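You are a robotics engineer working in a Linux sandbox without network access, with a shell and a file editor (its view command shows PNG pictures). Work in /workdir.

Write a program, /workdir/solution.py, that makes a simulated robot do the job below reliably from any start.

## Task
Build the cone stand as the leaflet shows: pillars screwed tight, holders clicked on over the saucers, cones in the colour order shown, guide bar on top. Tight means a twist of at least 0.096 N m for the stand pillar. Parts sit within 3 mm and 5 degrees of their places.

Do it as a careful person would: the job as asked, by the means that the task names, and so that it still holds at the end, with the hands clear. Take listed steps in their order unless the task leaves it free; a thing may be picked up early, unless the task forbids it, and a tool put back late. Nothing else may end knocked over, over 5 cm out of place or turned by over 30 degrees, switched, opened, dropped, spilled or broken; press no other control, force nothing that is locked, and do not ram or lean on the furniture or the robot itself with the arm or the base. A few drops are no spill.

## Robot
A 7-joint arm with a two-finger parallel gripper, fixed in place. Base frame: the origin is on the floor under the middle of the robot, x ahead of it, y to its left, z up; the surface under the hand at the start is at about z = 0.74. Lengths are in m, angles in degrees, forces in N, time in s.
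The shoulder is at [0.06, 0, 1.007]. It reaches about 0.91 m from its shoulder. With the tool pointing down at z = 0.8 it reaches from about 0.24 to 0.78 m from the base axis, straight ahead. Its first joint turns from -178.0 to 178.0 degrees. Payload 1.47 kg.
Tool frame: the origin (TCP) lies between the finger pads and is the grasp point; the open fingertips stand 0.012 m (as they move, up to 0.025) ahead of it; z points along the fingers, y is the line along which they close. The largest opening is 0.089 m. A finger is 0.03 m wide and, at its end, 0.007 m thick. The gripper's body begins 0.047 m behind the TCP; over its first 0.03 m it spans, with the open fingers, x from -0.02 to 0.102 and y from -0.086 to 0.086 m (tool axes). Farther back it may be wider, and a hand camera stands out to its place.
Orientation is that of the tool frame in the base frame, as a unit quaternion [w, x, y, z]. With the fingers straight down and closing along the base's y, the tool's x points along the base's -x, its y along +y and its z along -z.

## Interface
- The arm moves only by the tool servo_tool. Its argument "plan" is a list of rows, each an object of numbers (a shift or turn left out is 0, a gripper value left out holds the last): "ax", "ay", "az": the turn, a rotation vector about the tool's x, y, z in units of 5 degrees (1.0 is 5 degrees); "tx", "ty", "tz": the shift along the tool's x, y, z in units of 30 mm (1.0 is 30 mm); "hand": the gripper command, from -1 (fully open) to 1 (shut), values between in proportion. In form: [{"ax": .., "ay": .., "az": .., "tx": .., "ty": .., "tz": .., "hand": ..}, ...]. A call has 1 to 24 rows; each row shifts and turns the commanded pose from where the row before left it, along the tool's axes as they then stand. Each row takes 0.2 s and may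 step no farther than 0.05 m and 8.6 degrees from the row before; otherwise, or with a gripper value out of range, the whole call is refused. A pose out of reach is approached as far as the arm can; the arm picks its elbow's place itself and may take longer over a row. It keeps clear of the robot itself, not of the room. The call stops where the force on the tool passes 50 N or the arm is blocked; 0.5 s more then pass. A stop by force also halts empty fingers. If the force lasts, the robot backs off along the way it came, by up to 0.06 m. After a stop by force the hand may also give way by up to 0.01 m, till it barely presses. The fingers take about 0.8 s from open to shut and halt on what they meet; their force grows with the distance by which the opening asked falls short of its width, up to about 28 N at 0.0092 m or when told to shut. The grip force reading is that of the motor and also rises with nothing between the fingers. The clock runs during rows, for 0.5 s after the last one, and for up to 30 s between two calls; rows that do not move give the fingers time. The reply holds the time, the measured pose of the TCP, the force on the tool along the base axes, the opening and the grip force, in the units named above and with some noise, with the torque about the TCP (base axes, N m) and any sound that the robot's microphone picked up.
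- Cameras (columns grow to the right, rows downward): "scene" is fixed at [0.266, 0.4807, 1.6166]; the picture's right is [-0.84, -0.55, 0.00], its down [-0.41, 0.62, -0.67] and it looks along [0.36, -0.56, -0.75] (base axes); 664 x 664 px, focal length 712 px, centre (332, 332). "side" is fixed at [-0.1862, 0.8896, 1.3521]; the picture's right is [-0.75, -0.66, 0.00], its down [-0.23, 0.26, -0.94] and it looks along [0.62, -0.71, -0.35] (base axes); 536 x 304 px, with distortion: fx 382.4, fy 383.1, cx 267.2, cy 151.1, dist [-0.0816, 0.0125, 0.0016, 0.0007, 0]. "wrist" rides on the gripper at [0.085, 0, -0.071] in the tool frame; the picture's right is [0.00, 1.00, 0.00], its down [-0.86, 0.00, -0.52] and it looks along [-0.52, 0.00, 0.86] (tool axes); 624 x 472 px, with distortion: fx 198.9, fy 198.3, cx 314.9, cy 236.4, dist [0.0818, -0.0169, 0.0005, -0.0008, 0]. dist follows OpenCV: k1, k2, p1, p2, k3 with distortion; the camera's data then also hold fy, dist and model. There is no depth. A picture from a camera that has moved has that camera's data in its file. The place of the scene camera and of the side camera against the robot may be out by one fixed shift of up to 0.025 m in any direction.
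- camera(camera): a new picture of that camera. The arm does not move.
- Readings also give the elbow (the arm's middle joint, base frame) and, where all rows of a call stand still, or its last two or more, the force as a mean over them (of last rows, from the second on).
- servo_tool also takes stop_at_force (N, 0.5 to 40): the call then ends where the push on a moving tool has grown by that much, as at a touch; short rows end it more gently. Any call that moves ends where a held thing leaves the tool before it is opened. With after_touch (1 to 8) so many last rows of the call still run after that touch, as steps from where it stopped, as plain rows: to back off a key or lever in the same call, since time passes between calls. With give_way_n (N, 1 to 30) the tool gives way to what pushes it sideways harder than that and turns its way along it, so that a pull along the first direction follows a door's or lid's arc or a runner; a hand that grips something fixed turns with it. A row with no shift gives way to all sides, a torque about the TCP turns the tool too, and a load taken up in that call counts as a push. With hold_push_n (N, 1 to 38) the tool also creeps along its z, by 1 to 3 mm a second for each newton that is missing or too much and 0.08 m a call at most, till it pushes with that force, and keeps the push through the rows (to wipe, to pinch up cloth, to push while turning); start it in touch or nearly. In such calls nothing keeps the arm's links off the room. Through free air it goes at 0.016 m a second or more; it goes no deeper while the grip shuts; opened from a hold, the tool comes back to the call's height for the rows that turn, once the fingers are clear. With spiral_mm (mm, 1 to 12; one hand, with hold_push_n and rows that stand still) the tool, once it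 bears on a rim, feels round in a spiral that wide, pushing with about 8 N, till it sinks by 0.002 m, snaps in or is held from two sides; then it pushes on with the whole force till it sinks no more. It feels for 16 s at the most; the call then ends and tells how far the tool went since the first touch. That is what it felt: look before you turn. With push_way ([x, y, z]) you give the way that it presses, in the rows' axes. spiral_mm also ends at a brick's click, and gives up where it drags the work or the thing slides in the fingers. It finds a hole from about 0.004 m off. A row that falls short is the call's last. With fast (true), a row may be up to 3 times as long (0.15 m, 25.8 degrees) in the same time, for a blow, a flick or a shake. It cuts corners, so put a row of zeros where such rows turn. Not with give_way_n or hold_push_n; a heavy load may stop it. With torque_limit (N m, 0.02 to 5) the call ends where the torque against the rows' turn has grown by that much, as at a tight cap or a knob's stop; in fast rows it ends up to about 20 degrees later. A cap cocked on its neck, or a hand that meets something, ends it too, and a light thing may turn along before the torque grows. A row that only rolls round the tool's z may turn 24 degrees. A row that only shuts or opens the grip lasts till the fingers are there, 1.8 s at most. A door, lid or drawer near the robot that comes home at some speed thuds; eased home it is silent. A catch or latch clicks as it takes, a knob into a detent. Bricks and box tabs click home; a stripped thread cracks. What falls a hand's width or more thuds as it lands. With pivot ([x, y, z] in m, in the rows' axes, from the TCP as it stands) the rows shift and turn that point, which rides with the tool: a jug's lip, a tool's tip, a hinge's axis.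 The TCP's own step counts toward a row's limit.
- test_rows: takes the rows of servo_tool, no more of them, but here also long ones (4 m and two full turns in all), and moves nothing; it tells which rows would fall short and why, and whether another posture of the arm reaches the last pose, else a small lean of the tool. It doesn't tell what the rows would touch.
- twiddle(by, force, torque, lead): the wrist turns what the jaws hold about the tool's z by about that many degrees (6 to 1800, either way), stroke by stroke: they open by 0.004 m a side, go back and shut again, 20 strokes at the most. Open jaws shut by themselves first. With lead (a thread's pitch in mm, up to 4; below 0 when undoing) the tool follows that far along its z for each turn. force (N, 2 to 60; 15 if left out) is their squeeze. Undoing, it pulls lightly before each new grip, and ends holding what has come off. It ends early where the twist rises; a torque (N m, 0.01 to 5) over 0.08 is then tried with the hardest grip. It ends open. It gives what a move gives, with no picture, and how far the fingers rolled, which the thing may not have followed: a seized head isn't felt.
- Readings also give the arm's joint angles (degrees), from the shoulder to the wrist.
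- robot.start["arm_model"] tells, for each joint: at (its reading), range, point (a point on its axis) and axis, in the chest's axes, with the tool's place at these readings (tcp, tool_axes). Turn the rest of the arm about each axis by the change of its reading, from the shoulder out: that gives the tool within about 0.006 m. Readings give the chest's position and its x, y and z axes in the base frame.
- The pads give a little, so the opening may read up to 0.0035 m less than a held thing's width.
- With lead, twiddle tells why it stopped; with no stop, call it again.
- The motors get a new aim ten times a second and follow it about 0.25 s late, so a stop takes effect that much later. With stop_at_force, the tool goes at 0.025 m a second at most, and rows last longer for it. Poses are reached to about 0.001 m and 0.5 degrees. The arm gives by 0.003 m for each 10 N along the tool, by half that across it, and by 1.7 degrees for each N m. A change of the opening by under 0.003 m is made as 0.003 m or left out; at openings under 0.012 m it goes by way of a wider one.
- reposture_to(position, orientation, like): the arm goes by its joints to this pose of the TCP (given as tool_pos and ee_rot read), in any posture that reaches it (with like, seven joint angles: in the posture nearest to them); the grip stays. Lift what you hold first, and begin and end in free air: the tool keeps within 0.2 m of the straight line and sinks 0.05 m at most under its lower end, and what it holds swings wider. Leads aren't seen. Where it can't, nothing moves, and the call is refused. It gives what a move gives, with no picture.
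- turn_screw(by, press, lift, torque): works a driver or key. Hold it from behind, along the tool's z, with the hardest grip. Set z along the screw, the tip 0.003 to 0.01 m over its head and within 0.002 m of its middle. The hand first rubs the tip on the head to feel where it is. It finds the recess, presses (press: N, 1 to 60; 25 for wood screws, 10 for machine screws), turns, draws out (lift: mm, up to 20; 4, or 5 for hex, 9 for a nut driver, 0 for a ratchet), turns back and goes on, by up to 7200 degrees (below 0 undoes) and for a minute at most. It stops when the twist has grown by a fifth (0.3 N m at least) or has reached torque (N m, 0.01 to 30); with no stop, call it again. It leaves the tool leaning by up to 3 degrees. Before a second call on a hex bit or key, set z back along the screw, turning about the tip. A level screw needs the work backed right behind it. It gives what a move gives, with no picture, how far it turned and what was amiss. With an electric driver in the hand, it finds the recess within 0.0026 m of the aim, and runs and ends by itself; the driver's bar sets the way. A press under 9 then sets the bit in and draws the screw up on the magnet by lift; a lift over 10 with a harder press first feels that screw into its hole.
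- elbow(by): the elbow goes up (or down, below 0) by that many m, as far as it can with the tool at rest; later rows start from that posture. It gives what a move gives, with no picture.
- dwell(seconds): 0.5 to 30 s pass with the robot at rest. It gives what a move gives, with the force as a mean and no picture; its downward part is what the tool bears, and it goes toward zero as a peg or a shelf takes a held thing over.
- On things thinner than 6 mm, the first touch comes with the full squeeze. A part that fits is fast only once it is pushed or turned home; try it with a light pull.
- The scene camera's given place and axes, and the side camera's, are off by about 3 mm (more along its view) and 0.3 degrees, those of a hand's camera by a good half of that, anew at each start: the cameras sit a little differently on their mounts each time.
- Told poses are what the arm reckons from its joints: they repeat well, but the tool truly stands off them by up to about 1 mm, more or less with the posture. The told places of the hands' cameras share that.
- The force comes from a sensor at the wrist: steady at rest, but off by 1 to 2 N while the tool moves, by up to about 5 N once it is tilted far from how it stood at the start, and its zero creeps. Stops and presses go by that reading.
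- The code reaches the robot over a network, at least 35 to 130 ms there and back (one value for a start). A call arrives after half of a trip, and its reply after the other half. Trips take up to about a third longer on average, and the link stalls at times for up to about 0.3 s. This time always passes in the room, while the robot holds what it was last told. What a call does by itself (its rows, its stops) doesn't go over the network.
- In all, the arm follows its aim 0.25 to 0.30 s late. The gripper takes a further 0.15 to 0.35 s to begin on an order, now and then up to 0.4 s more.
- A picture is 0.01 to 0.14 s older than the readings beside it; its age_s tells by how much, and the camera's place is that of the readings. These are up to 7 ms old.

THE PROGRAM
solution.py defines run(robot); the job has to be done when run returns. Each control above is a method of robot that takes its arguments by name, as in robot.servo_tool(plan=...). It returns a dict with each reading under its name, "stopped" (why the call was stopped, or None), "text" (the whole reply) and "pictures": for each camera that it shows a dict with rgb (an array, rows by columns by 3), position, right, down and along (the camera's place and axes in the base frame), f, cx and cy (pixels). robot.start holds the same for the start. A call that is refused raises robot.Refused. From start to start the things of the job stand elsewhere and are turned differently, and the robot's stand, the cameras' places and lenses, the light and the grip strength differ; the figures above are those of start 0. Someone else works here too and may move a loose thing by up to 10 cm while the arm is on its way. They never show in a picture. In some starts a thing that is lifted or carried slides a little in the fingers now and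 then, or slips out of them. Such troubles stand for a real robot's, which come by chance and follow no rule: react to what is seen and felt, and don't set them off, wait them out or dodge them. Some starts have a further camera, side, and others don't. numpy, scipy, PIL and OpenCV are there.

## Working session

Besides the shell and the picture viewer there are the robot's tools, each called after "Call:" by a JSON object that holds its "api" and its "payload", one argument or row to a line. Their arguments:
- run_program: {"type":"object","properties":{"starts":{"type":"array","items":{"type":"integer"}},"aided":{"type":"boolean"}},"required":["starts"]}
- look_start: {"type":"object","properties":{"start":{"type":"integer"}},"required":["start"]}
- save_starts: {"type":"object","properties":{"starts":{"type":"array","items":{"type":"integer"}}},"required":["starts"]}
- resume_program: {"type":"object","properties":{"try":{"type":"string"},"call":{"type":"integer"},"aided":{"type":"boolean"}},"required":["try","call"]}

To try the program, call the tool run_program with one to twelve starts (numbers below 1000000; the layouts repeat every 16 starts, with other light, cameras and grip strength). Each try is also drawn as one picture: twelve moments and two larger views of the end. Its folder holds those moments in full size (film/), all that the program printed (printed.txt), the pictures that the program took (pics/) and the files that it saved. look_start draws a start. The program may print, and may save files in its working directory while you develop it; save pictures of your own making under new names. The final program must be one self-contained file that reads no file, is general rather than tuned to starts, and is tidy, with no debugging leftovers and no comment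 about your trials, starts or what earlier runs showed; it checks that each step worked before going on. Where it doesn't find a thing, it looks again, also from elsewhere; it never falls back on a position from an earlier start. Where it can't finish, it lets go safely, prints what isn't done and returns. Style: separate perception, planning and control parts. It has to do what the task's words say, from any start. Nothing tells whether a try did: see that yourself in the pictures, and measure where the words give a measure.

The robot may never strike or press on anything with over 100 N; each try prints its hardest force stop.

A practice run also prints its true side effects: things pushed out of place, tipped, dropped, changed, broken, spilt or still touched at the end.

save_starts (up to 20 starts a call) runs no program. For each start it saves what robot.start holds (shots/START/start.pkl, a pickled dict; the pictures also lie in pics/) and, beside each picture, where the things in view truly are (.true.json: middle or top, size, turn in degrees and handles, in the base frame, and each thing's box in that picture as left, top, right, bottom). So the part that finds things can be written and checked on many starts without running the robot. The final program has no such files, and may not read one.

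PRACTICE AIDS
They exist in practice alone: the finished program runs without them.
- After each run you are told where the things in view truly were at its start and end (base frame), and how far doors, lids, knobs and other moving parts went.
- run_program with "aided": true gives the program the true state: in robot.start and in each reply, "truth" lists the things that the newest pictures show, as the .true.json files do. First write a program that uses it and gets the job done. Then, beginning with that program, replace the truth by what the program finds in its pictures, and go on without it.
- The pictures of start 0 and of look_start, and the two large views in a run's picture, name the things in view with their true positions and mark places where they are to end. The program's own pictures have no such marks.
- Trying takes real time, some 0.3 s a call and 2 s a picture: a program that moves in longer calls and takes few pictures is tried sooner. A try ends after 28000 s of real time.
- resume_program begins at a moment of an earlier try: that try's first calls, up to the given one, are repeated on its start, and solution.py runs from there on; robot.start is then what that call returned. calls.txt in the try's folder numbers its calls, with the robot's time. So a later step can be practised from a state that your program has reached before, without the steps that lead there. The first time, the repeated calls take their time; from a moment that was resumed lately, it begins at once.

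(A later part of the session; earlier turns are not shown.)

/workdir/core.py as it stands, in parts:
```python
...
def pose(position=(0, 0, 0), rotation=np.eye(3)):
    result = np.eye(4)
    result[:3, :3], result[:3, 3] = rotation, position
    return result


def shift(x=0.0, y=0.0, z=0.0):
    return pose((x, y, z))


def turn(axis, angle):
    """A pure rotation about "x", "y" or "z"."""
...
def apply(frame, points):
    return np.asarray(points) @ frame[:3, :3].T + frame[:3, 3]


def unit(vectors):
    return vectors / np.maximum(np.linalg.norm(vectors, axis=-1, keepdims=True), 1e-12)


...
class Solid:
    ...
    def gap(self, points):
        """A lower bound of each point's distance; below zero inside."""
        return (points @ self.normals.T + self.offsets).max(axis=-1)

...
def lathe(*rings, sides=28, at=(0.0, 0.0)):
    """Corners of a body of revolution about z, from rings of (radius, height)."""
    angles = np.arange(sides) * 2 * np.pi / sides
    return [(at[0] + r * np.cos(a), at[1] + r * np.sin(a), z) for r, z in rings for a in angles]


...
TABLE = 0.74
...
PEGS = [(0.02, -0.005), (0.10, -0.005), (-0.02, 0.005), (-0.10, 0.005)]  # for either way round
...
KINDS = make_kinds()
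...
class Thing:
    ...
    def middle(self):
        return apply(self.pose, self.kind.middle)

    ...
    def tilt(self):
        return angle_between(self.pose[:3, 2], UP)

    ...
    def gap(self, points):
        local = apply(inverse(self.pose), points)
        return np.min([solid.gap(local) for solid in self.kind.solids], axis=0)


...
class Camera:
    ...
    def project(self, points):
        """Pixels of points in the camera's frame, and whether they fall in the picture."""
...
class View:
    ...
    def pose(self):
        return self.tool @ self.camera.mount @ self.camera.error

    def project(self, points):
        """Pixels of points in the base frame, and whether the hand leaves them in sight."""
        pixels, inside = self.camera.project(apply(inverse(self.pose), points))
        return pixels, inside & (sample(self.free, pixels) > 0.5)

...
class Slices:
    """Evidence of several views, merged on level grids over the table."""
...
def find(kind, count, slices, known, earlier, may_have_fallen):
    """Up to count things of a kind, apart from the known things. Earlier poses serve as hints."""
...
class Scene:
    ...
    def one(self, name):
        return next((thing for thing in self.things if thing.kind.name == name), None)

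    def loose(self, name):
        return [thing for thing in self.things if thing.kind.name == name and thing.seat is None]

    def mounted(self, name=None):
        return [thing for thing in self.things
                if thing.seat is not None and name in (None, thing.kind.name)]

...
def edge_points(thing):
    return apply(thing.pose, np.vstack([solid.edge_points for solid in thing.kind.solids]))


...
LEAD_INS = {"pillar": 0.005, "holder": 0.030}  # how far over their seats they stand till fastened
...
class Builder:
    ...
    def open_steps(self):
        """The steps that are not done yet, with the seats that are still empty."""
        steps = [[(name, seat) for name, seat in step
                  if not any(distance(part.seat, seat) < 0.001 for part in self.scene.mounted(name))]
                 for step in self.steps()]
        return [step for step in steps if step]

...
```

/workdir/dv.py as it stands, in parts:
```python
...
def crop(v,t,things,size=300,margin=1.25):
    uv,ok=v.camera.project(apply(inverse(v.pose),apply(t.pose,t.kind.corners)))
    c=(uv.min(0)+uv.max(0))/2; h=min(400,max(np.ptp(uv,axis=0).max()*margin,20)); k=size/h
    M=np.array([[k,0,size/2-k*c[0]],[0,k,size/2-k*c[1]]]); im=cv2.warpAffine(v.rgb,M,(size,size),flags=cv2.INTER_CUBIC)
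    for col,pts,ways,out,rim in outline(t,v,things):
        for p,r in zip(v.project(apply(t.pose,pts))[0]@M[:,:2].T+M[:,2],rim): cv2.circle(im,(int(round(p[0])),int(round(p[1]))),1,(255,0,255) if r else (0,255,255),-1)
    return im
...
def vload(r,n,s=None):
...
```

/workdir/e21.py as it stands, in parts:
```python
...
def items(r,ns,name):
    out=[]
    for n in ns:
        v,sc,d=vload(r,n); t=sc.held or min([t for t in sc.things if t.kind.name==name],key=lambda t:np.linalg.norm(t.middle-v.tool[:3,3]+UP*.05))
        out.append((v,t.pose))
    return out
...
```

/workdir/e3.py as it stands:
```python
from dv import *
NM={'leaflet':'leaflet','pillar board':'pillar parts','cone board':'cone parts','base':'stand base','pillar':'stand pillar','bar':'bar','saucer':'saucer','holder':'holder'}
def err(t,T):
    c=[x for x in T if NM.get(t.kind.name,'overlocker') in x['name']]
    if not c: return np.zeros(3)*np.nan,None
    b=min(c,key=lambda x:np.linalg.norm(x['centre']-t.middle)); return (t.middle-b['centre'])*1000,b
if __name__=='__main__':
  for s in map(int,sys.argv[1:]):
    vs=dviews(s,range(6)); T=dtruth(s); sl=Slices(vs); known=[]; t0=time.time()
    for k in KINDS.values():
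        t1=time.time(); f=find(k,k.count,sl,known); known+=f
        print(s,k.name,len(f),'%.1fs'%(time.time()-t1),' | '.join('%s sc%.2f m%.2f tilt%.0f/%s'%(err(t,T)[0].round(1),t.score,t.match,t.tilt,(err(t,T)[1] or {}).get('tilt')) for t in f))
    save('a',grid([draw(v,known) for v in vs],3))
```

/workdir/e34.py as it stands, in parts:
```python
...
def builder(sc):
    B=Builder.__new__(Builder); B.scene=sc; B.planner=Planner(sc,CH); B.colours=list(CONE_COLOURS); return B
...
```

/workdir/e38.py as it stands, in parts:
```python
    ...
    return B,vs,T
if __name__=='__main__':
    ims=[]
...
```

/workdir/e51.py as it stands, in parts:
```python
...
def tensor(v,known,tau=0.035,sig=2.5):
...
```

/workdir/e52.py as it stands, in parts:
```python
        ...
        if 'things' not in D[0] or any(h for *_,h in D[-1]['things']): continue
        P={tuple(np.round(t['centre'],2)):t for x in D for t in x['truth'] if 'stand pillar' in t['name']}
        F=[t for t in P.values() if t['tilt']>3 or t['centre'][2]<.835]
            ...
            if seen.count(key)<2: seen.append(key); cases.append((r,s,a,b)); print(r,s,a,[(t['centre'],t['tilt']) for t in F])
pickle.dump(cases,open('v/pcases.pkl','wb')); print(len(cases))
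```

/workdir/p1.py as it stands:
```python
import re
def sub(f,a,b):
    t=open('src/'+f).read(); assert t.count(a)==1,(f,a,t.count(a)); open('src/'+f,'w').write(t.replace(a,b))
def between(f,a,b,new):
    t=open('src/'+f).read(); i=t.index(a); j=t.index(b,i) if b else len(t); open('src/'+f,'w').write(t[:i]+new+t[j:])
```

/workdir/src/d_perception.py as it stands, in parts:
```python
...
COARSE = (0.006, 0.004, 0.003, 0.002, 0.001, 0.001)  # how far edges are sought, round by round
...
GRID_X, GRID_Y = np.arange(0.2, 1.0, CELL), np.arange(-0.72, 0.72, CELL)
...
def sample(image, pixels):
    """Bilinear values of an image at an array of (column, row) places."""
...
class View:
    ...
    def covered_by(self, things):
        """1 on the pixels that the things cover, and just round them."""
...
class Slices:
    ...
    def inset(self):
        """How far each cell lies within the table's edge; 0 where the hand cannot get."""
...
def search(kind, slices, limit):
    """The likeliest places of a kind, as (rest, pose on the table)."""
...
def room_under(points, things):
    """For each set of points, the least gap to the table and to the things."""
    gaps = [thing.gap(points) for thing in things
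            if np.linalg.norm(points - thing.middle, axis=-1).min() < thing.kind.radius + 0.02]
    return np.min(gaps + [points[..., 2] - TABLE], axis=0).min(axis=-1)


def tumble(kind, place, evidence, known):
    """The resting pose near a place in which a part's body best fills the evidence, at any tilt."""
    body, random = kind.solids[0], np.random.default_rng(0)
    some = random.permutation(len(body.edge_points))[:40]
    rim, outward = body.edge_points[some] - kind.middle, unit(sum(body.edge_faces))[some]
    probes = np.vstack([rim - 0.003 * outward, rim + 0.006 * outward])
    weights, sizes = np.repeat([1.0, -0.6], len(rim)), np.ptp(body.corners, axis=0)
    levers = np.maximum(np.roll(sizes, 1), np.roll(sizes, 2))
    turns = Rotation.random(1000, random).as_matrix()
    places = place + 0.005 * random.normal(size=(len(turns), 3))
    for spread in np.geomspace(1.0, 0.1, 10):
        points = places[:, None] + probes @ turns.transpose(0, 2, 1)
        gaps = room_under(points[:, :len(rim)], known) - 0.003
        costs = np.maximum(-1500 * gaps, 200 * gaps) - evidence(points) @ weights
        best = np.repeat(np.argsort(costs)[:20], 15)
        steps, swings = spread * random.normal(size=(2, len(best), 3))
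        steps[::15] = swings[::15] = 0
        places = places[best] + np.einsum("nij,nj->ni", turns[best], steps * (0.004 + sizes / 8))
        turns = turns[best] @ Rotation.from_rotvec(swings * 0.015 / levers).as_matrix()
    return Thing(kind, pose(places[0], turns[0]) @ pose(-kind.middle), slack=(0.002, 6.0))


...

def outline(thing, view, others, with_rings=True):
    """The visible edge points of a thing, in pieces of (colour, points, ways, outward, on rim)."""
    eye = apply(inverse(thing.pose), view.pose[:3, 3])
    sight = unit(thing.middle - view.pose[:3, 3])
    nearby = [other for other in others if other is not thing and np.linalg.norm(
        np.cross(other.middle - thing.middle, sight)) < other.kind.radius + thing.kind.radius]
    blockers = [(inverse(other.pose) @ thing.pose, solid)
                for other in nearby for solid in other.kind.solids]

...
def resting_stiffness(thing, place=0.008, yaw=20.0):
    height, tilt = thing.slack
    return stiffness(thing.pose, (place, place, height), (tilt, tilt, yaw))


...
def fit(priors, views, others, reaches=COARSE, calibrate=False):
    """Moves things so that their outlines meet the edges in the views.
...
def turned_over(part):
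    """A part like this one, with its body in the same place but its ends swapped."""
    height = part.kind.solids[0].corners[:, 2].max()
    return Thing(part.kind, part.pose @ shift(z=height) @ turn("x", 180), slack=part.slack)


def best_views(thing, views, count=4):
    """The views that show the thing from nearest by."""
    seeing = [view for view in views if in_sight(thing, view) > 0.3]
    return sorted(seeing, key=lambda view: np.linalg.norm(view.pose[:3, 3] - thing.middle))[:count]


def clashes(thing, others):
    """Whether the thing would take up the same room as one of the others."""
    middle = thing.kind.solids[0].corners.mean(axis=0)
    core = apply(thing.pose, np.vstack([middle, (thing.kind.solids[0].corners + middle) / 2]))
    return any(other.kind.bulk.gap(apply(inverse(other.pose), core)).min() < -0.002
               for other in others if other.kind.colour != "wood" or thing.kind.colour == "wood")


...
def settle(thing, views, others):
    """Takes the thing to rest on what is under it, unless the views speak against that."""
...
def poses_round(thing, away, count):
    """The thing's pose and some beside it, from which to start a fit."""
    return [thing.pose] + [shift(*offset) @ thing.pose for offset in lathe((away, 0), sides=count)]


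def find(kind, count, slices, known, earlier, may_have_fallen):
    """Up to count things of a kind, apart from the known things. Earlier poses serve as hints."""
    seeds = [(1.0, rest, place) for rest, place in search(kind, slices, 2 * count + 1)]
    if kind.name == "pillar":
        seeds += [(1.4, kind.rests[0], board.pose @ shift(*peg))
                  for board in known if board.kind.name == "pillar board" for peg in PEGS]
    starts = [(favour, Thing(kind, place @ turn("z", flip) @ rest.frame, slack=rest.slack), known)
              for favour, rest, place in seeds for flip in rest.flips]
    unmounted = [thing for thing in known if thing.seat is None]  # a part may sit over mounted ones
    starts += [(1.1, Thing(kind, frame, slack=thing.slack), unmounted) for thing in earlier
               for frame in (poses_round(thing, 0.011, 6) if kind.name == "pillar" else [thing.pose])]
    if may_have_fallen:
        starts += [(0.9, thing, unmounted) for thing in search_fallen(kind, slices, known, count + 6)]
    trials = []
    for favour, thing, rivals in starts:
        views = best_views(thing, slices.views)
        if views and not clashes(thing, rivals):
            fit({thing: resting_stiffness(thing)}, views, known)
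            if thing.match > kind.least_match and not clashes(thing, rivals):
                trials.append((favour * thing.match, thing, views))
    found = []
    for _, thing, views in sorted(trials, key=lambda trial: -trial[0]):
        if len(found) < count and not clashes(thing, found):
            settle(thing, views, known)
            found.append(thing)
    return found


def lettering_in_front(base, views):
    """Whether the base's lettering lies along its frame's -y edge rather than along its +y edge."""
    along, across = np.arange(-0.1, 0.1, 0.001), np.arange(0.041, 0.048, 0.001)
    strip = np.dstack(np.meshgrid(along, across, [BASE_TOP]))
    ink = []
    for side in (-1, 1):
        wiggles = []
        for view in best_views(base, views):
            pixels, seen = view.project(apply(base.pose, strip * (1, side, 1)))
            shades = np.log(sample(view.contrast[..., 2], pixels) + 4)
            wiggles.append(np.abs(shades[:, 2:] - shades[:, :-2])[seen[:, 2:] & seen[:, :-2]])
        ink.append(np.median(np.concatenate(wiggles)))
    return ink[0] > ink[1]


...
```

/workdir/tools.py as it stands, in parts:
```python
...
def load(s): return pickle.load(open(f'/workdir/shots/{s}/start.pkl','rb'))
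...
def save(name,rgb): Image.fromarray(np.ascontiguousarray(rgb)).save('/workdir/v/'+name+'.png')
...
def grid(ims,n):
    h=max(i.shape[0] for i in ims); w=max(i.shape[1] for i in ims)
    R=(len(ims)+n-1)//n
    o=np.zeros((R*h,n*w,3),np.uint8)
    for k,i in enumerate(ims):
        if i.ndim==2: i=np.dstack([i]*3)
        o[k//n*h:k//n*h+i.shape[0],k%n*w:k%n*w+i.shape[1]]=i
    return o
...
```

```bash
cd /workdir && cp -r src src_ctx7 && cat > e53.py <<'E'
from e38 import *
def case(r,s,a,b):
    vs=[];T={}
    for n in range(a,b+1):
        v,sc,d=vload(r,n,s); vs.append(v)
        for t in d['truth']:
            if 'stand pillar' in t['name']: T[tuple(np.round(np.array(t['centre'])/.004))]=t
    T=list(T.values()); K=KINDS['pillar']; B=builder(sc); base=sc.one('base')
    T=[t for i,t in enumerate(T) if all(np.linalg.norm(np.subtract(t['centre'],u['centre']))>.01 for u in T[i+1:])]
    T=[t for t in T if all(np.linalg.norm(m.middle-t['centre'])>.012 for m in sc.mounted('pillar'))]
    hints=[Thing(K, base.pose @ seat @ shift(z=LEAD_INS['pillar'])) for name, seat in B.open_steps()[0] if name=='pillar']
    known=[t for t in sc.things if t.kind is not K or t.seat is not None]
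    return vs,sc,T,known,sc.loose('pillar')+hints,2-len(sc.mounted('pillar'))
if __name__=='__main__':
    C=pickle.load(open('v/pcases.pkl','rb')); part=int(sys.argv[1]); idx=list(map(int,sys.argv[2:])) or range(len(C))
    for i in list(idx)[part::2]:
        vs,sc,T,known,earlier,count=case(*C[i]); t0=time.time()
        F=find(KINDS['pillar'],count,Slices(vs),known,earlier,True)
        miss=[t for t in T if min([np.linalg.norm(f.middle-t['centre']) for f in F]+[1])>.02]
        ghost=[f for f in F if min([np.linalg.norm(f.middle-t['centre']) for t in T]+[1])>.02]
        print('%2d'%i,C[i][:3],'%.0fs'%(time.time()-t0),' '.join('m%.2f/%.0fmm/t%.0f'%(f.match,1000*min(np.linalg.norm(f.middle-t['centre']) for t in T),f.tilt) for f in F if f not in ghost),*['MISS %s t%s'%(t['centre'],t['tilt']) for t in miss],*['GHOST %s m%.2f t%.0f'%(f.middle.round(2),f.match,f.tilt) for f in ghost],flush=True)
E
(timeout 550 python e53.py 0 > a.log 2>&1 &  timeout 550 python e53.py 1 > b.log 2>&1; wait); sort -n a.log b.log
```

```text
 0 (27, 14, 16) 10s m0.38/0mm/t0 m0.52/1mm/t99
 1 (27, 14, 51) 9s m0.43/1mm/t90 MISS [0.428, -0.354, 0.857] t1 GHOST [ 0.34 -0.35  0.75] m0.28 t90
 2 (27, 14, 68) 9s m0.48/1mm/t90 m0.38/0mm/t0
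 3 (27, 14, 83) 8s m0.44/1mm/t90 m0.43/1mm/t0
 4 (27, 14, 98) 8s m0.50/3mm/t90 m0.38/0mm/t0
 5 (27, 14, 154) 9s m0.55/16mm/t91 m0.46/1mm/t90
 6 (28, 14, 13) 9s m0.34/0mm/t0 m0.37/1mm/t90
 7 (28, 14, 26) 8s m0.44/1mm/t90
 8 (28, 14, 41) 7s m0.44/1mm/t0
 9 (28, 4, 19) 8s m0.44/2mm/t90
10 (28, 4, 34) 8s m0.46/3mm/t90
11 (32, 4, 8) 8s m0.42/2mm/t90
12 (32, 4, 15) 8s  MISS [0.769, -0.11, 0.748] t90 GHOST [ 0.77 -0.05  0.75] m0.22 t90
13 (32, 4, 22) 8s  MISS [0.769, -0.11, 0.748] t90 GHOST [ 0.75 -0.05  0.75] m0.18 t90
14 (32, 4, 29) 8s m0.51/2mm/t90
15 (33, 4, 8) 8s m0.61/2mm/t90
16 (33, 4, 15) 8s m0.54/1mm/t90
17 (33, 4, 22) 9s m0.54/1mm/t90
18 (33, 4, 29) 8s m0.61/1mm/t90
19 (33, 4, 36) 8s m0.55/1mm/t90
20 (38, 39, 13) 9s m0.34/1mm/t0 m0.45/2mm/t90
21 (38, 39, 26) 8s m0.28/2mm/t90
22 (38, 39, 63) 8s m0.44/1mm/t90
23 (38, 41, 13) 9s m0.39/0mm/t0 m0.48/0mm/t86
24 (38, 41, 37) 8s m0.32/0mm/t0
25 (38, 41, 45) 7s m0.37/0mm/t0
26 (39, 51, 19) 7s m0.28/1mm/t94
27 (39, 51, 25) 8s m0.39/1mm/t94
28 (39, 51, 32) 9s m0.47/1mm/t94
29 (39, 51, 39) 8s m0.36/1mm/t94
30 (39, 51, 46) 8s m0.50/1mm/t93
31 (39, 51, 53) 10s m0.44/1mm/t90
32 (40, 64, 13) 8s m0.33/0mm/t0 m0.21/12mm/t0 MISS [0.623, -0.143, 0.764] t90
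33 (40, 64, 19) 11s m0.34/1mm/t0 m0.17/19mm/t0 MISS [0.623, -0.143, 0.764] t90
34 (40, 67, 13) 10s m0.39/1mm/t0 m0.50/1mm/t86
35 (40, 67, 22) 11s m0.39/5mm/t0 m0.45/1mm/t86
36 (40, 67, 30) 12s m0.53/1mm/t86 MISS [0.765, 0.154, 0.816] t54
37 (40, 67, 37) 12s m0.53/1mm/t86 MISS [0.765, 0.154, 0.816] t54 GHOST [0.76 0.19 0.84] m0.18 t0
38 (40, 67, 57) 10s m0.43/16mm/t90 MISS [0.767, 0.148, 0.817] t53
39 (40, 70, 19) 12s  MISS [0.552, 0.046, 0.764] t90 GHOST [0.57 0.04 0.78] m0.21 t73
40 (40, 70, 26) 7s  MISS [0.552, 0.046, 0.764] t90 GHOST [0.55 0.37 0.91] m0.26 t46
41 (40, 70, 42) 9s  MISS [0.476, 0.025, 0.764] t90 GHOST [ 0.38 -0.03  0.76] m0.26 t98
42 (40, 70, 49) 8s m0.50/2mm/t90
43 (40, 73, 16) 8s m0.29/1mm/t0 m0.28/1mm/t0
```

```bash
cd /workdir && ls -d src_ctx7 e53.py && diff -r src src_ctx7 && echo same && cat > e54.py <<'E'
from e53 import *
from e51 import tensor
C=pickle.load(open('v/pcases.pkl','rb')); ims=[]
for i in map(int,sys.argv[1:]):
    vs,sc,T,known,earlier,count=case(*C[i]); t=max(T,key=lambda t:t['tilt']); c=np.array(t['centre'])
    seen=sorted([v for v in vs if v.project(c[None])[1][0]],key=lambda v:np.linalg.norm(v.pose[:3,3]-c))[:3]
    for v in (seen+seen+seen)[:3]:
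        p=v.project(c[None])[0][0]; M=np.array([[1,0,100-p[0]],[0,1,100-p[1]]],float)
        m=np.linalg.norm(tensor(v,known),axis=-1)
        ims+=[cv2.warpAffine(v.rgb,M,(200,200)),cv2.warpAffine(np.uint8(np.dstack([m]*3).clip(0,1)*255),M,(200,200))]
save('a',grid(ims,6))
E
timeout 200 python e54.py 12 32 36 39 41
```

```text
e53.py
src_ctx7
same
```

View /workdir/v/a.png

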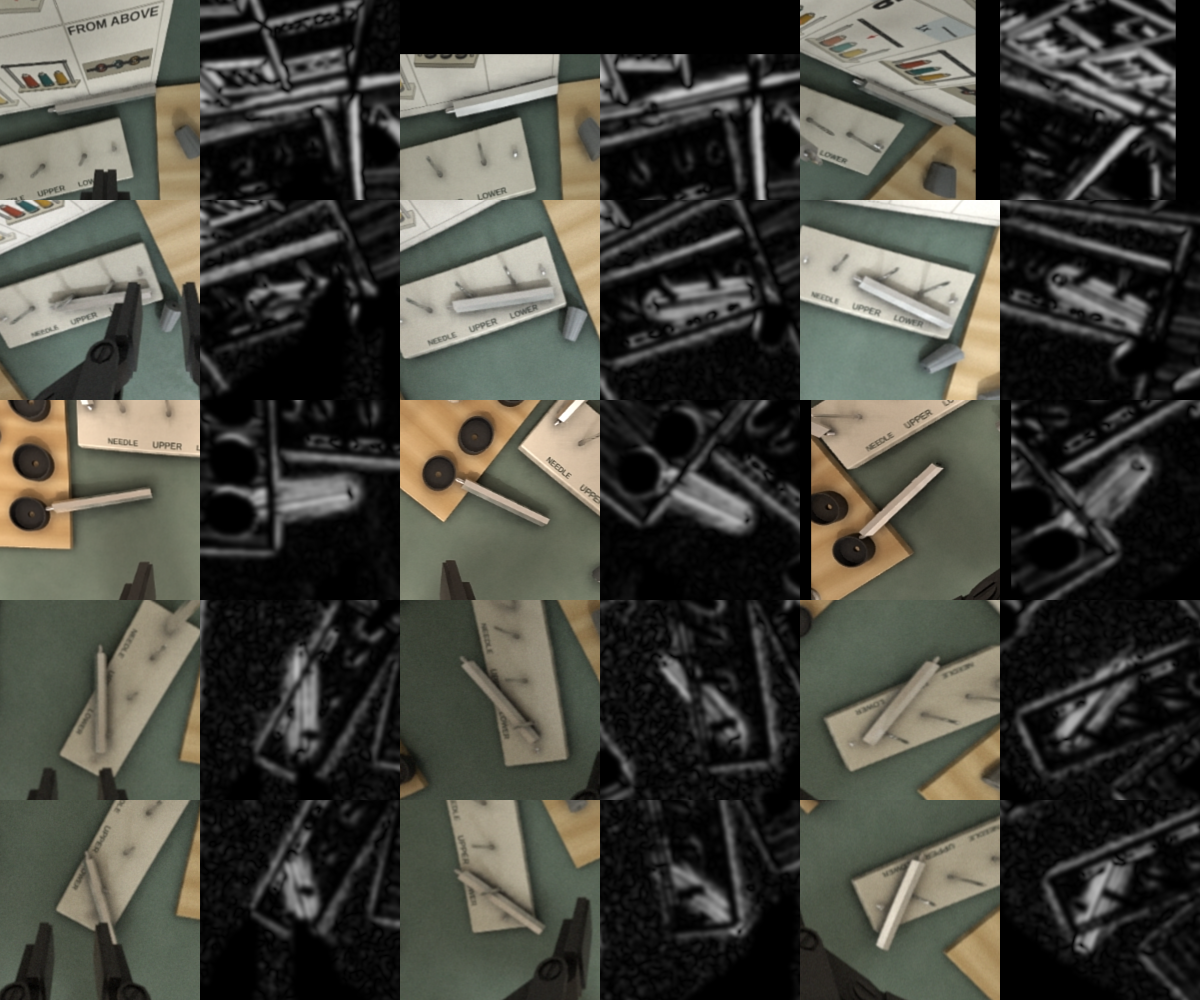

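```bash
cd /workdir && cat > p2.py <<'E'
from p1 import *
between('d_perception.py','def tumble(','def outline(','''class Patches:
    """Evidence for a part from patches of its colour that the known things do not explain."""

    def __init__(self, kind, views, known):
        cue, body = kind.rests[-1].cue or kind.colour, kind.solids[0]
        alike = ("white", "grey", "plain") if cue == "pale" else (cue,)
        rivals = [thing for thing in known if thing.kind.colour in alike or thing.kind.name == "leaflet"]
        self.images = {view: view.evidence(cue).clip(-0.5) * (1 - view.covered_by(rivals))
                       for view in views}
        some = np.random.default_rng(0).permutation(len(body.edge_points))[:40]
        self.rim, self.outward = body.edge_points[some] - kind.middle, unit(sum(body.edge_faces))[some]

    def merged(self, points, read):
        """The mean over the views that show the points of what is read at their pixels."""
        total = count = 0.0
        for view in self.images:
            pixels, seen = view.project(points)
            total, count = total + read(view, pixels) * seen, count + np.float32(seen)
        return total / np.maximum(count, 2)

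    def at(self, points):
        return self.merged(points, lambda view, pixels: sample(self.images[view], pixels))

    def merit(self, places, turns):
        """How well the part fills the evidence, with its middle at the places, turned that way."""
        inner, outer = (
            self.at(places[:, None] + (self.rim + depth * self.outward) @ turns.transpose(0, 2, 1))
            for depth in (-0.003, 0.006))
        return np.sum(inner - 0.6 * outer, axis=1)


class Streaks(Patches):
    """Evidence for a pillar on ground of its own colour: long edges, side by side."""

    def __init__(self, kind, views, known):
        super().__init__(kind, views, known)
        self.fields = {view: self.edge_field(view, known) for view in views}
        leaflet = [thing for thing in known if thing.kind.name == "leaflet"]
        self.images = {view: np.linalg.norm(field, axis=-1) * (1 - 0.7 * view.covered_by(leaflet))
                       for view, field in self.fields.items()}

    @staticmethod
    def edge_field(view, known):
        """Per pixel, how the edges run that are not those of known things, at twice their angle."""
        shade = cv2.blur(view.contrast[..., 2], (5, 5))[..., None] + 8
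        x, y = (cv2.Sobel(view.contrast, -1, *order, scale=1 / 8) / shade for order in ((1, 0), (0, 1)))
        xx, yy, xy = (np.sum(product, axis=-1) for product in (x * x, y * y, x * y))
        news = view.free * (1 - view.covered_by([thing for thing in known if thing.kind.loose]))
        for thing in (thing for thing in known if not thing.kind.loose):
            for _, points, ways, _, _ in outline(thing, view, known):
                ends = view.project(apply(thing.pose, np.stack([points - 0.004 * ways,
                                                                points + 0.004 * ways], axis=1)))[0]
                cv2.polylines(news, np.int32(ends.round()), False, 0.0, 5)
        weight = news * cv2.erode(view.likely["plain"], np.ones((3, 3))) / (xx + yy + 0.035 ** 2)
        return cv2.GaussianBlur(np.dstack([yy - xx, -2 * xy]) * weight[..., None], (0, 0), 2.5)

    def merit(self, places, turns):
        points = places[:, None] + np.linspace(-0.085, 0.085, 14)[:, None] * turns[:, None, :, 2]

        def along_both_sides(view, pixels):
            x, y = np.moveaxis(unit(np.gradient(pixels, axis=1)), -1, 0)
            ranges = np.linalg.norm(points - view.pose[:3, 3], axis=-1, keepdims=True)
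            side = np.dstack([-y, x]) * view.camera.focal * 0.007 / ranges
            return np.min([np.sum(sample(self.fields[view], pixels + sign * side)
                                  * np.dstack([x * x - y * y, 2 * x * y]), axis=-1)
                           for sign in (-1, 1)], axis=0)

        return 80 * self.merged(points, along_both_sides).mean(axis=1)


def tumble(kind, place, evidence, known):
    """The resting pose near a place in which a part best meets the evidence, at any tilt."""
    random, sizes = np.random.default_rng(0), np.ptp(kind.solids[0].corners, axis=0)
    levers = np.maximum(np.roll(sizes, 1), np.roll(sizes, 2))
    turns = Rotation.random(1000, random).as_matrix()
    places = place + 0.005 * random.normal(size=(len(turns), 3))
    for spread in np.geomspace(1.0, 0.1, 10):
        gaps = room_under(places[:, None] + evidence.rim @ turns.transpose(0, 2, 1), known) - 0.003
        costs = np.maximum(-1500 * gaps, 200 * gaps) - evidence.merit(places, turns)
        best = np.repeat(np.argsort(costs)[:20], 15)
        steps, swings = spread * random.normal(size=(2, len(best), 3))
        steps[::15] = swings[::15] = 0
        places = places[best] + np.einsum("nij,nj->ni", turns[best], steps * (0.004 + sizes / 8))
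        turns = turns[best] @ Rotation.from_rotvec(swings * 0.015 / levers).as_matrix()
    return Thing(kind, pose(places[0], turns[0]) @ pose(-kind.middle), slack=(0.002, 6.0))


def is_borne(part, known):
    """Whether something lies under a part, or beside it for it to lean on."""
    return room_under(apply(part.pose, part.kind.solids[0].edge_points), known) < 0.025


def search_fallen(kind, slices, known, limit):
    """The likeliest ways in which a part lies that may have come to rest on other things."""
    heights = TABLE + np.array([0.008, 0.02, 0.035, 0.055, 0.08, 0.12])
    cells = np.stack(np.meshgrid(GRID_X[::2], GRID_Y[::2], heights, indexing="ij"), axis=-1)
    likely = room_under(cells[..., None, :], known) < 0.04
    likely &= slices.inset()[::2, ::2, None] > heights - TABLE + 0.02  # the room is seen past the edge
    parts = []
    for source in [Patches, Streaks] if kind.name == "pillar" else [Patches]:
        evidence = source(kind, slices.views, known)
        volume = evidence.at(cells).clip(0) * likely
        blobs = ndimage.gaussian_filter(volume, (1, 1, 0)) - ndimage.gaussian_filter(volume, (5, 5, 0))
        peaks = np.argwhere((blobs == ndimage.maximum_filter(blobs, (7, 7, 11))) & (blobs > 0.15))
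        parts += [tumble(kind, cells[peak], evidence, known)
                  for peak in sorted(map(tuple, peaks), key=lambda cell: -blobs[cell])[:limit]]
    return [end for part in parts for end in (part, turned_over(part))
            if part.middle[0] > GRID_X[0] + 0.02 and (kind.colour != "black" or end.tilt <= 90)
            and is_borne(part, known)]


''')
E
python p2.py && cat > e55.py <<'E'
from e53 import *
C=pickle.load(open('v/pcases.pkl','rb'))
for i in map(int,sys.argv[1:]):
    vs,sc,T,known,earlier,count=case(*C[i]); kind=KINDS['pillar']; sl=Slices(vs); t0=time.time()
    heights = TABLE + np.array([0.008, 0.02, 0.035, 0.055, 0.08, 0.12])
    cells = np.stack(np.meshgrid(GRID_X[::2], GRID_Y[::2], heights, indexing="ij"), axis=-1)
    likely = room_under(cells[..., None, :], known) < 0.04
    likely &= sl.inset()[::2, ::2, None] > heights - TABLE + 0.02
    ev=Streaks(kind,vs,known); volume=ev.at(cells).clip(0)*likely
    blobs = ndimage.gaussian_filter(volume, (1, 1, 0)) - ndimage.gaussian_filter(volume, (5, 5, 0))
    peaks = np.argwhere((blobs == ndimage.maximum_filter(blobs, (7, 7, 11))) & (blobs > 0.15))
    print(i,C[i],[(t['centre'],t['tilt']) for t in T],len(peaks))
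    for pk in sorted(map(tuple,peaks),key=lambda c:-blobs[c])[:7]:
        p=tumble(kind,cells[pk],ev,known); m=ev.merit(p.middle[None],p.pose[None,:3,:3])[0]; d=min(np.linalg.norm(p.middle-t['centre']) for t in T)
        ms=[]
        for q in (p,turned_over(p)):
            v=best_views(q,vs)
            if v: fit({q:resting_stiffness(q)},v,known); ms.append('%.2f/%.0f'%(q.match,1000*min(np.linalg.norm(q.middle-t['centre']) for t in T)))
        print('   %.2f'%blobs[pk],cells[pk].round(2),'merit %.0f d %.0f t%.0f'%(m,d*1000,p.tilt),*ms)
E
(timeout 500 python e55.py 12 32 36 38 > a.log 2>&1 & timeout 500 python e55.py 39 40 41 1 > b.log 2>&1; wait); cat a.log b.log
```

```text
12 (32, 4, 15, 20) [([0.769, -0.11, 0.748], 90)] 17
   0.34 [ 0.72 -0.41  0.75] merit 37 d 315 t90 0.14/316 0.13/313
   0.33 [ 0.69 -0.41  0.75] merit 35 d 315 t92 0.13/313 0.13/311
   0.30 [ 0.62 -0.4   0.75] merit 38 d 315 t88 0.13/316 0.14/321
   0.26 [ 0.74 -0.19  0.75] merit 28 d 135 t90 0.11/131 0.12/122
   0.25 [ 0.64 -0.19  0.75] merit 30 d 145 t89 0.11/142 0.12/157
   0.25 [0.51 0.46 0.75] merit 11 d 588 t99 0.13/588 0.13/580
   0.25 [ 0.69 -0.26  0.76] merit 7 d 219 t94 0.12/218 0.11/230
32 (40, 64, 13, 18) [([0.623, -0.143, 0.764], 90), ([0.717, -0.385, 0.839], 0)] 13
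   0.27 [ 0.52 -0.34  0.75] merit 4 d 193 t95 0.10/194 0.09/194
   0.24 [ 0.62 -0.2   0.76] merit 23 d 10 t99 0.20/9 0.20/21
   0.21 [ 0.73 -0.38  0.75] merit 5 d 90 t91 0.10/90 0.10/84
   0.20 [ 0.65 -0.14  0.75] merit 22 d 13 t84 0.22/11 0.25/18
   0.20 [ 0.7  -0.22  0.75] merit 21 d 87 t91 0.22/84 0.22/85
   0.19 [ 0.62 -0.1   0.76] merit 23 d 13 t87 0.13/15 0.11/23
   0.19 [ 0.59 -0.38  0.75] merit 8 d 136 t94 0.11/135 0.11/140
36 (40, 67, 30, 35) [([0.543, 0.147, 0.754], 87), ([0.765, 0.154, 0.816], 54)] 16
   0.29 [0.54 0.08 0.76] merit 29 d 12 t90 0.40/8 0.25/17
   0.28 [0.54 0.22 0.75] merit 30 d 10 t88 0.48/5 0.34/13
   0.25 [0.54 0.15 0.76] merit 30 d 12 t89 0.45/6 0.28/14
   0.21 [0.66 0.46 0.75] merit 10 d 324 t88 0.09/325 0.09/324
   0.20 [0.72 0.15 0.75] merit 3 d 53 t83 0.10/52 0.12/66
   0.19 [ 0.68 -0.06  0.78] merit 2 d 235 t107 0.08/234 0.09/226
   0.19 [0.68 0.02 0.78] merit 4 d 174 t89 0.07/174 0.06/187
38 (40, 67, 57, 62) [([0.624, 0.211, 0.757], 90), ([0.767, 0.148, 0.817], 53)] 14
   0.29 [0.56 0.22 0.75] merit 8 d 9 t90 0.16/12 0.16/10
   0.25 [0.65 0.22 0.76] merit 9 d 9 t94 0.13/9 0.15/21
   0.25 [0.72 0.14 0.75] merit 13 d 142 t86 0.15/143 0.15/156
   0.23 [0.66 0.46 0.75] merit 10 d 250 t91 0.09/252 0.10/244
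   0.21 [0.65 0.26 0.76] merit 3 d 94 t92 0.11/93 0.10/108
   0.20 [ 0.58 -0.1   0.75] merit 14 d 202 t90 0.16/202 0.16/187
   0.20 [ 0.68 -0.06  0.78] merit 5 d 134 t72 0.12/137 0.11/124
39 (40, 70, 19, 24) [([0.552, 0.046, 0.764], 90)] 7
   0.21 [0.48 0.03 0.75] merit 19 d 11 t89 0.15/9 0.16/14
   0.20 [0.53 0.03 0.78] merit 19 d 14 t93 0.16/14 0.15/26
   0.20 [0.61 0.07 0.75] merit 19 d 11 t93 0.23/9 0.19/19
   0.19 [ 0.64 -0.03  0.78] merit 3 d 202 t73 0.13/203 0.12/215
   0.16 [ 0.74 -0.18  0.75] merit 5 d 329 t81 0.14/326 0.11/343
   0.16 [ 0.6  -0.25  0.76] merit 3 d 251 t92 0.12/250 0.13/244
   0.15 [0.49 0.63 0.75] merit 3 d 605 t91 0.10/604 0.09/595
40 (40, 70, 26, 31) [([0.552, 0.046, 0.764], 90)] 9
   0.26 [0.54 0.02 0.76] merit 22 d 15 t95 0.19/13 0.15/24
   0.22 [0.48 0.02 0.76] merit 22 d 16 t91 0.16/13 0.15/21
   0.22 [0.6  0.06 0.78] merit 22 d 14 t89 0.15/12 0.16/20
   0.21 [0.39 0.34 0.75] merit 7 d 344 t90 0.14/344 0.13/353
   0.20 [0.5  0.51 0.75] merit 7 d 451 t94 0.13/451 0.13/449
   0.19 [0.66 0.5  0.75] merit 7 d 450 t93 0.15/450 0.15/448
   0.17 [ 0.64 -0.03  0.78] merit 3 d 107 t81 0.11/107 0.11/105
41 (40, 70, 42, 47) [([0.476, 0.025, 0.764], 90)] 10
   0.27 [0.46 0.01 0.76] merit 25 d 10 t90 0.40/3 0.35/16
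   0.24 [0.52 0.03 0.76] merit 25 d 7 t87 0.24/5 0.23/15
   0.20 [ 0.64 -0.03  0.78] merit 4 d 156 t112 0.11/157 0.12/148
   0.20 [ 0.41 -0.02  0.76] merit 25 d 9 t90 0.41/3 0.36/16
   0.17 [0.66 0.5  0.75] merit 7 d 532 t90 0.15/531 0.14/543
   0.17 [ 0.57 -0.01  0.78] merit 15 d 22 t94 0.14/21 0.14/28
   0.16 [0.49 0.62 0.76] merit 4 d 592 t105 0.11/592 0.11/578
1 (27, 14, 51, 56) [([0.32, -0.268, 0.748], 90), ([0.428, -0.354, 0.857], 1)] 25
   0.39 [ 0.5  -0.22  0.75] merit 20 d 34 t85 0.12/33 0.15/19
   0.38 [ 0.27 -0.38  0.75] merit 48 d 107 t90 0.16/107 0.17/97
   0.37 [ 0.24 -0.4   0.75] merit 49 d 108 t89 0.18/110 0.21/100
   0.34 [ 0.34 -0.34  0.75] merit 48 d 109 t90 0.19/110 0.20/121
   0.31 [ 0.29 -0.51  0.75] merit 41 d 200 t90 0.17/203 0.21/191
   0.31 [ 0.26 -0.54  0.75] merit 41 d 201 t90 0.16/205 0.21/192
   0.31 [ 0.44 -0.3   0.75] merit 13 d 100 t96 0.15/100 0.11/106
```

```bash
cd /workdir && cat > e54.py <<'E'
from e53 import *
C=pickle.load(open('v/pcases.pkl','rb')); ims=[]
for i in map(int,sys.argv[1:]):
    vs,sc,T,known,earlier,count=case(*C[i]); t=max(T,key=lambda t:t['centre'][2]*(t['tilt']>5)); c=np.array(t['centre']); ev=Streaks(KINDS['pillar'],vs,known)
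    seen=sorted([v for v in vs if v.project(c[None])[1][0]],key=lambda v:np.linalg.norm(v.pose[:3,3]-c))[:3]
    for v in (seen+seen+seen)[:3]:
        p=v.project(c[None])[0][0]; M=np.array([[1,0,100-p[0]],[0,1,100-p[1]]],float)
        m=np.linalg.norm(ev.fields[v],axis=-1)
        ims+=[cv2.warpAffine(v.rgb,M,(200,200)),cv2.warpAffine(np.uint8(np.dstack([m]*3).clip(0,1)*255),M,(200,200))]
save('a',grid(ims,6))
E
timeout 200 python e54.py 36 38 1
```

```text
(no output)
```

View /workdir/v/a.png

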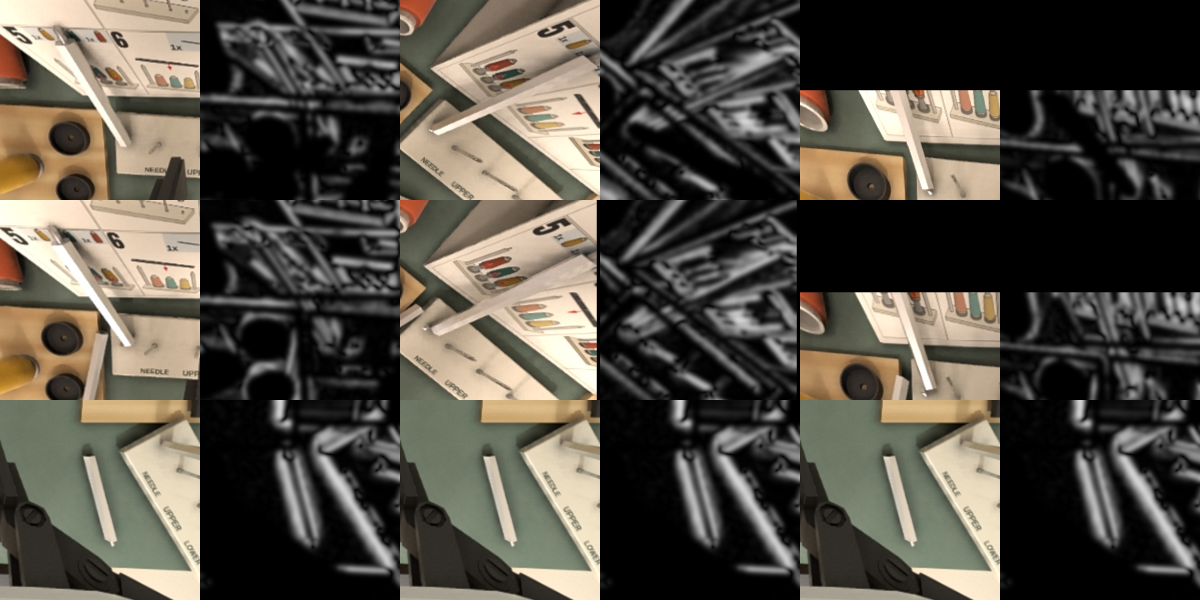

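```bash
cd /workdir && cat > p2.py <<'E'
from p1 import *
f='d_perception.py'
sub(f,'''        self.fields = {view: self.edge_field(view, known) for view in views}
        leaflet = [thing for thing in known if thing.kind.name == "leaflet"]
        self.images = {view: np.linalg.norm(field, axis=-1) * (1 - 0.7 * view.covered_by(leaflet))
                       for view, field in self.fields.items()}
''','''        self.fields = {view: self.edge_field(view, known) for view in views}
        self.images = {view: np.linalg.norm(field, axis=-1) for view, field in self.fields.items()}
        self.grounds = [thing for thing in known if thing.kind.colour == "white"]
''')
sub(f,'''        weight = news * cv2.erode(view.likely["plain"], np.ones((3, 3))) / (xx + yy + 0.035 ** 2)
''','''        weight = news * cv2.dilate(view.likely["pale"], np.ones((5, 5))) / (xx + yy + 0.035 ** 2)
''')
sub(f,'''    def merit(self, places, turns):
        points = places''','''    def at(self, points):
        gaps = np.min([ground.gap(points) for ground in self.grounds], axis=0)
        return super().at(points) * (np.abs(gaps - 0.022) < 0.018)

    def merit(self, places, turns):
        points = places''')
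between(f,'def find(','def lettering_in_front','''def polished(pillar, views, known):
    """The best fit from starts all round a pillar, as one long edge is easily taken for another."""
    for away in (0.008, 0.004):
        offsets = np.vstack([lathe((away, 0), sides=6), lathe((0, -1.5 * away), (0, 1.5 * away), sides=1)])
        frames = [pillar.pose @ pose(offset) @ turn("z", 20 * k) for k, offset in enumerate(offsets)]
        copies = [Thing(pillar.kind, frame, slack=pillar.slack) for frame in frames]
        for copy in copies:
            fit({copy: resting_stiffness(copy)}, views, known, COARSE[1:])
        pillar = max([pillar] + copies, key=lambda copy: copy.match)
    return pillar


def distinct(trials, count):
    """The best of some trials of (favour, thing, views), each with a place of its own."""
    chosen = []
    for trial in sorted(trials, key=lambda trial: -trial[0] * trial[1].match):
        if len(chosen) < count and not clashes(trial[1], [thing for _, thing, _ in chosen]):
            chosen.append(trial)
    return chosen


def find(kind, count, slices, known, earlier, may_have_fallen):
    """Up to count things of a kind, apart from the known things. Earlier poses serve as hints."""
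    seeds = [(1.0, rest, place) for rest, place in search(kind, slices, 2 * count + 1)]
    if kind.name == "pillar":
        seeds += [(1.4, kind.rests[0], board.pose @ shift(*peg))
                  for board in known if board.kind.name == "pillar board" for peg in PEGS]
    starts = [(favour, Thing(kind, place @ turn("z", flip) @ rest.frame, slack=rest.slack), known)
              for favour, rest, place in seeds for flip in rest.flips]
    unmounted = [thing for thing in known if thing.seat is None]  # a part may sit over mounted ones
    starts += [(1.1, Thing(kind, frame, slack=thing.slack), unmounted) for thing in earlier
               for frame in (poses_round(thing, 0.011, 6) if kind.name == "pillar" else [thing.pose])]
    if may_have_fallen:
        starts += [(0.9, thing, unmounted) for thing in search_fallen(kind, slices, known, count + 6)]
    trials = []
    for favour, thing, rivals in starts:
        views = best_views(thing, slices.views)
        if views and not clashes(thing, rivals):
            fit({thing: resting_stiffness(thing)}, views, known)
            if thing.match > kind.least_match - 0.1 * may_have_fallen * (kind.name=='pillar') and not clashes(thing, rivals):
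                trials.append((favour, thing, views))
    if kind.name == "pillar" and may_have_fallen:
        trials = [(favour, polished(thing, views, known), views)
                  for favour, thing, views in distinct(trials, count + 5)]
    trials = [trial for trial in trials if trial[1].match > kind.least_match and is_borne(trial[1], known)]
    for _, thing, views in (chosen := distinct(trials, count)):
        settle(thing, views, known)
    return [thing for _, thing, _ in chosen]


''')
E
python p2.py; sed -i 's/^        print(.%2d.%i,C/        print("%2d"%i,C/' e53.py
(timeout 560 python e53.py 0 1 5 12 13 21 26 32 33 35 36 37 38 39 40 41 43 > a.log 2>&1 &  timeout 560 python e53.py 1 1 5 12 13 21 26 32 33 35 36 37 38 39 40 41 43 > b.log 2>&1; wait); sort -n a.log b.log
```

```text
 1 (27, 14, 51) 25s m0.43/1mm/t90 MISS [0.428, -0.354, 0.857] t1 GHOST [ 0.3  -0.38  0.75] m0.35 t90
 5 (27, 14, 154) 24s m0.55/16mm/t91 m0.46/1mm/t90
12 (32, 4, 15) 18s m0.33/2mm/t90
13 (32, 4, 22) 23s  MISS [0.769, -0.11, 0.748] t90 GHOST [ 0.79 -0.05  0.85] m0.30 t138
21 (38, 39, 26) 19s m0.29/2mm/t90
26 (39, 51, 19) 18s m0.34/7mm/t95
32 (40, 64, 13) 21s m0.33/0mm/t0 m0.22/17mm/t0 MISS [0.623, -0.143, 0.764] t90
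33 (40, 64, 19) 22s m0.34/1mm/t0 MISS [0.623, -0.143, 0.764] t90 GHOST [ 0.79 -0.09  0.86] m0.27 t173
35 (40, 67, 22) 20s m0.47/1mm/t86 m0.39/5mm/t0
36 (40, 67, 30) 16s m0.55/2mm/t86 MISS [0.765, 0.154, 0.816] t54
37 (40, 67, 37) 18s m0.53/1mm/t86 MISS [0.765, 0.154, 0.816] t54 GHOST [ 0.79 -0.09  0.85] m0.24 t63
38 (40, 67, 57) 18s m0.47/16mm/t90 MISS [0.767, 0.148, 0.817] t53 GHOST [ 0.78 -0.05  0.86] m0.25 t42
39 (40, 70, 19) 14s m0.29/2mm/t90
40 (40, 70, 26) 16s m0.26/12mm/t94
41 (40, 70, 42) 15s m0.37/16mm/t90
43 (40, 73, 16) 17s m0.29/1mm/t0 m0.28/1mm/t0
```

```bash
cd /workdir && cat > e55.py <<'E'
from e53 import *
C=pickle.load(open('v/pcases.pkl','rb')); ims=[]
for i in map(int,sys.argv[1:]):
    vs,sc,T,known,earlier,count=case(*C[i]); kind=KINDS['pillar']; sl=Slices(vs)
    t=max(T,key=lambda t:t['centre'][2]*(t['tilt']>5)); c=np.array(t['centre']); print(i,t)
    P=[p for p in search_fallen(kind,sl,known,count+6) if np.linalg.norm(p.middle-c)<.04]; best=None
    for q in P:
        v=best_views(q,vs); d0=(q.middle-c)*1000; cl=clashes(q,known); fit({q:resting_stiffness(q)},v,known); r=polished(q,v,known)
        print('  ',d0.round(),cl,'-> %.2f'%q.match,((q.middle-c)*1000).round(),clashes(q,known),'-> %.2f s%.2f'%(r.match,r.support),((r.middle-c)*1000).round(),'t%.0f'%r.tilt,clashes(r,known))
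        if best is None or r.match>best.match: best=r
    if best: ims+=[crop(v,best,known,300,1.2) for v in (best_views(best,vs)*4)[:4]]
save('a',grid(ims,4))
E
timeout 500 python e55.py 32 33 40
```

```text
32 {'name': 'stand pillar', 'centre': [0.623, -0.143, 0.764], 'size': [0.017, 0.02, 0.18], 'yaw': -16.0, 'tilt': 90, 'foot_top_z': [0.752, 0.777]}
   [-4.  2. 11.] False -> 0.19 [-4.  3.  9.] False -> 0.21 s0.22 [-1. 14. 10.] t102 False
   [-0. 17. 13.] False -> 0.21 [-1. 18. 11.] False -> 0.23 s0.24 [-1. 18. 13.] t79 False
   [13. -4.  4.] False -> 0.13 [12. -3.  3.] False -> 0.26 s0.30 [ 0. -0. -0.] t90 False
   [17. 10.  5.] False -> 0.11 [16. 11.  1.] False -> 0.26 s0.29 [ 4. 12.  0.] t90 False
   [12. -2.  5.] False -> 0.12 [12. -2.  3.] False -> 0.29 s0.27 [-2. -7. -0.] t90 False
   [16. 13.  5.] False -> 0.13 [16. 13.  4.] False -> 0.17 s0.16 [ 8. 11. 12.] t90 False
33 {'name': 'stand pillar', 'centre': [0.623, -0.143, 0.764], 'size': [0.017, 0.02, 0.18], 'yaw': -16.0, 'tilt': 90, 'foot_top_z': [0.752, 0.777]}
   [13.  9.  8.] False -> 0.11 [14.  6.  5.] False -> 0.29 s0.31 [2. 6. 0.] t90 False
   [ 9. -6.  8.] False -> 0.14 [  8. -10.   5.] False -> 0.34 s0.33 [ -4. -13.  -0.] t90 False
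   [14.  5.  6.] False -> 0.13 [13.  4.  5.] False -> 0.26 s0.28 [ 4. 13.  0.] t90 False
   [18. 20.  6.] False -> 0.15 [17. 22.  3.] False -> 0.31 s0.33 [ 5. 18.  0.] t90 False
40 {'name': 'stand pillar', 'centre': [0.552, 0.046, 0.764], 'size': [0.017, 0.02, 0.18], 'yaw': 80.0, 'tilt': 90, 'foot_top_z': [0.756, 0.773]}
   [  1. -14.   4.] False -> 0.19 [  1. -12.   4.] False -> 0.36 s0.23 [-0. -5.  8.] t94 False
   [-14. -18.   4.] False -> 0.15 [-15. -17.   4.] False -> 0.35 s0.28 [-15.  -4.  -0.] t91 False
   [  1. -13.   4.] False -> 0.24 [  1. -11.   4.] False -> 0.26 s0.19 [ 0. -9.  8.] t94 False
   [-13. -17.   4.] False -> 0.17 [-15. -16.   4.] False -> 0.18 s0.14 [-15. -14.   8.] t91 False
```

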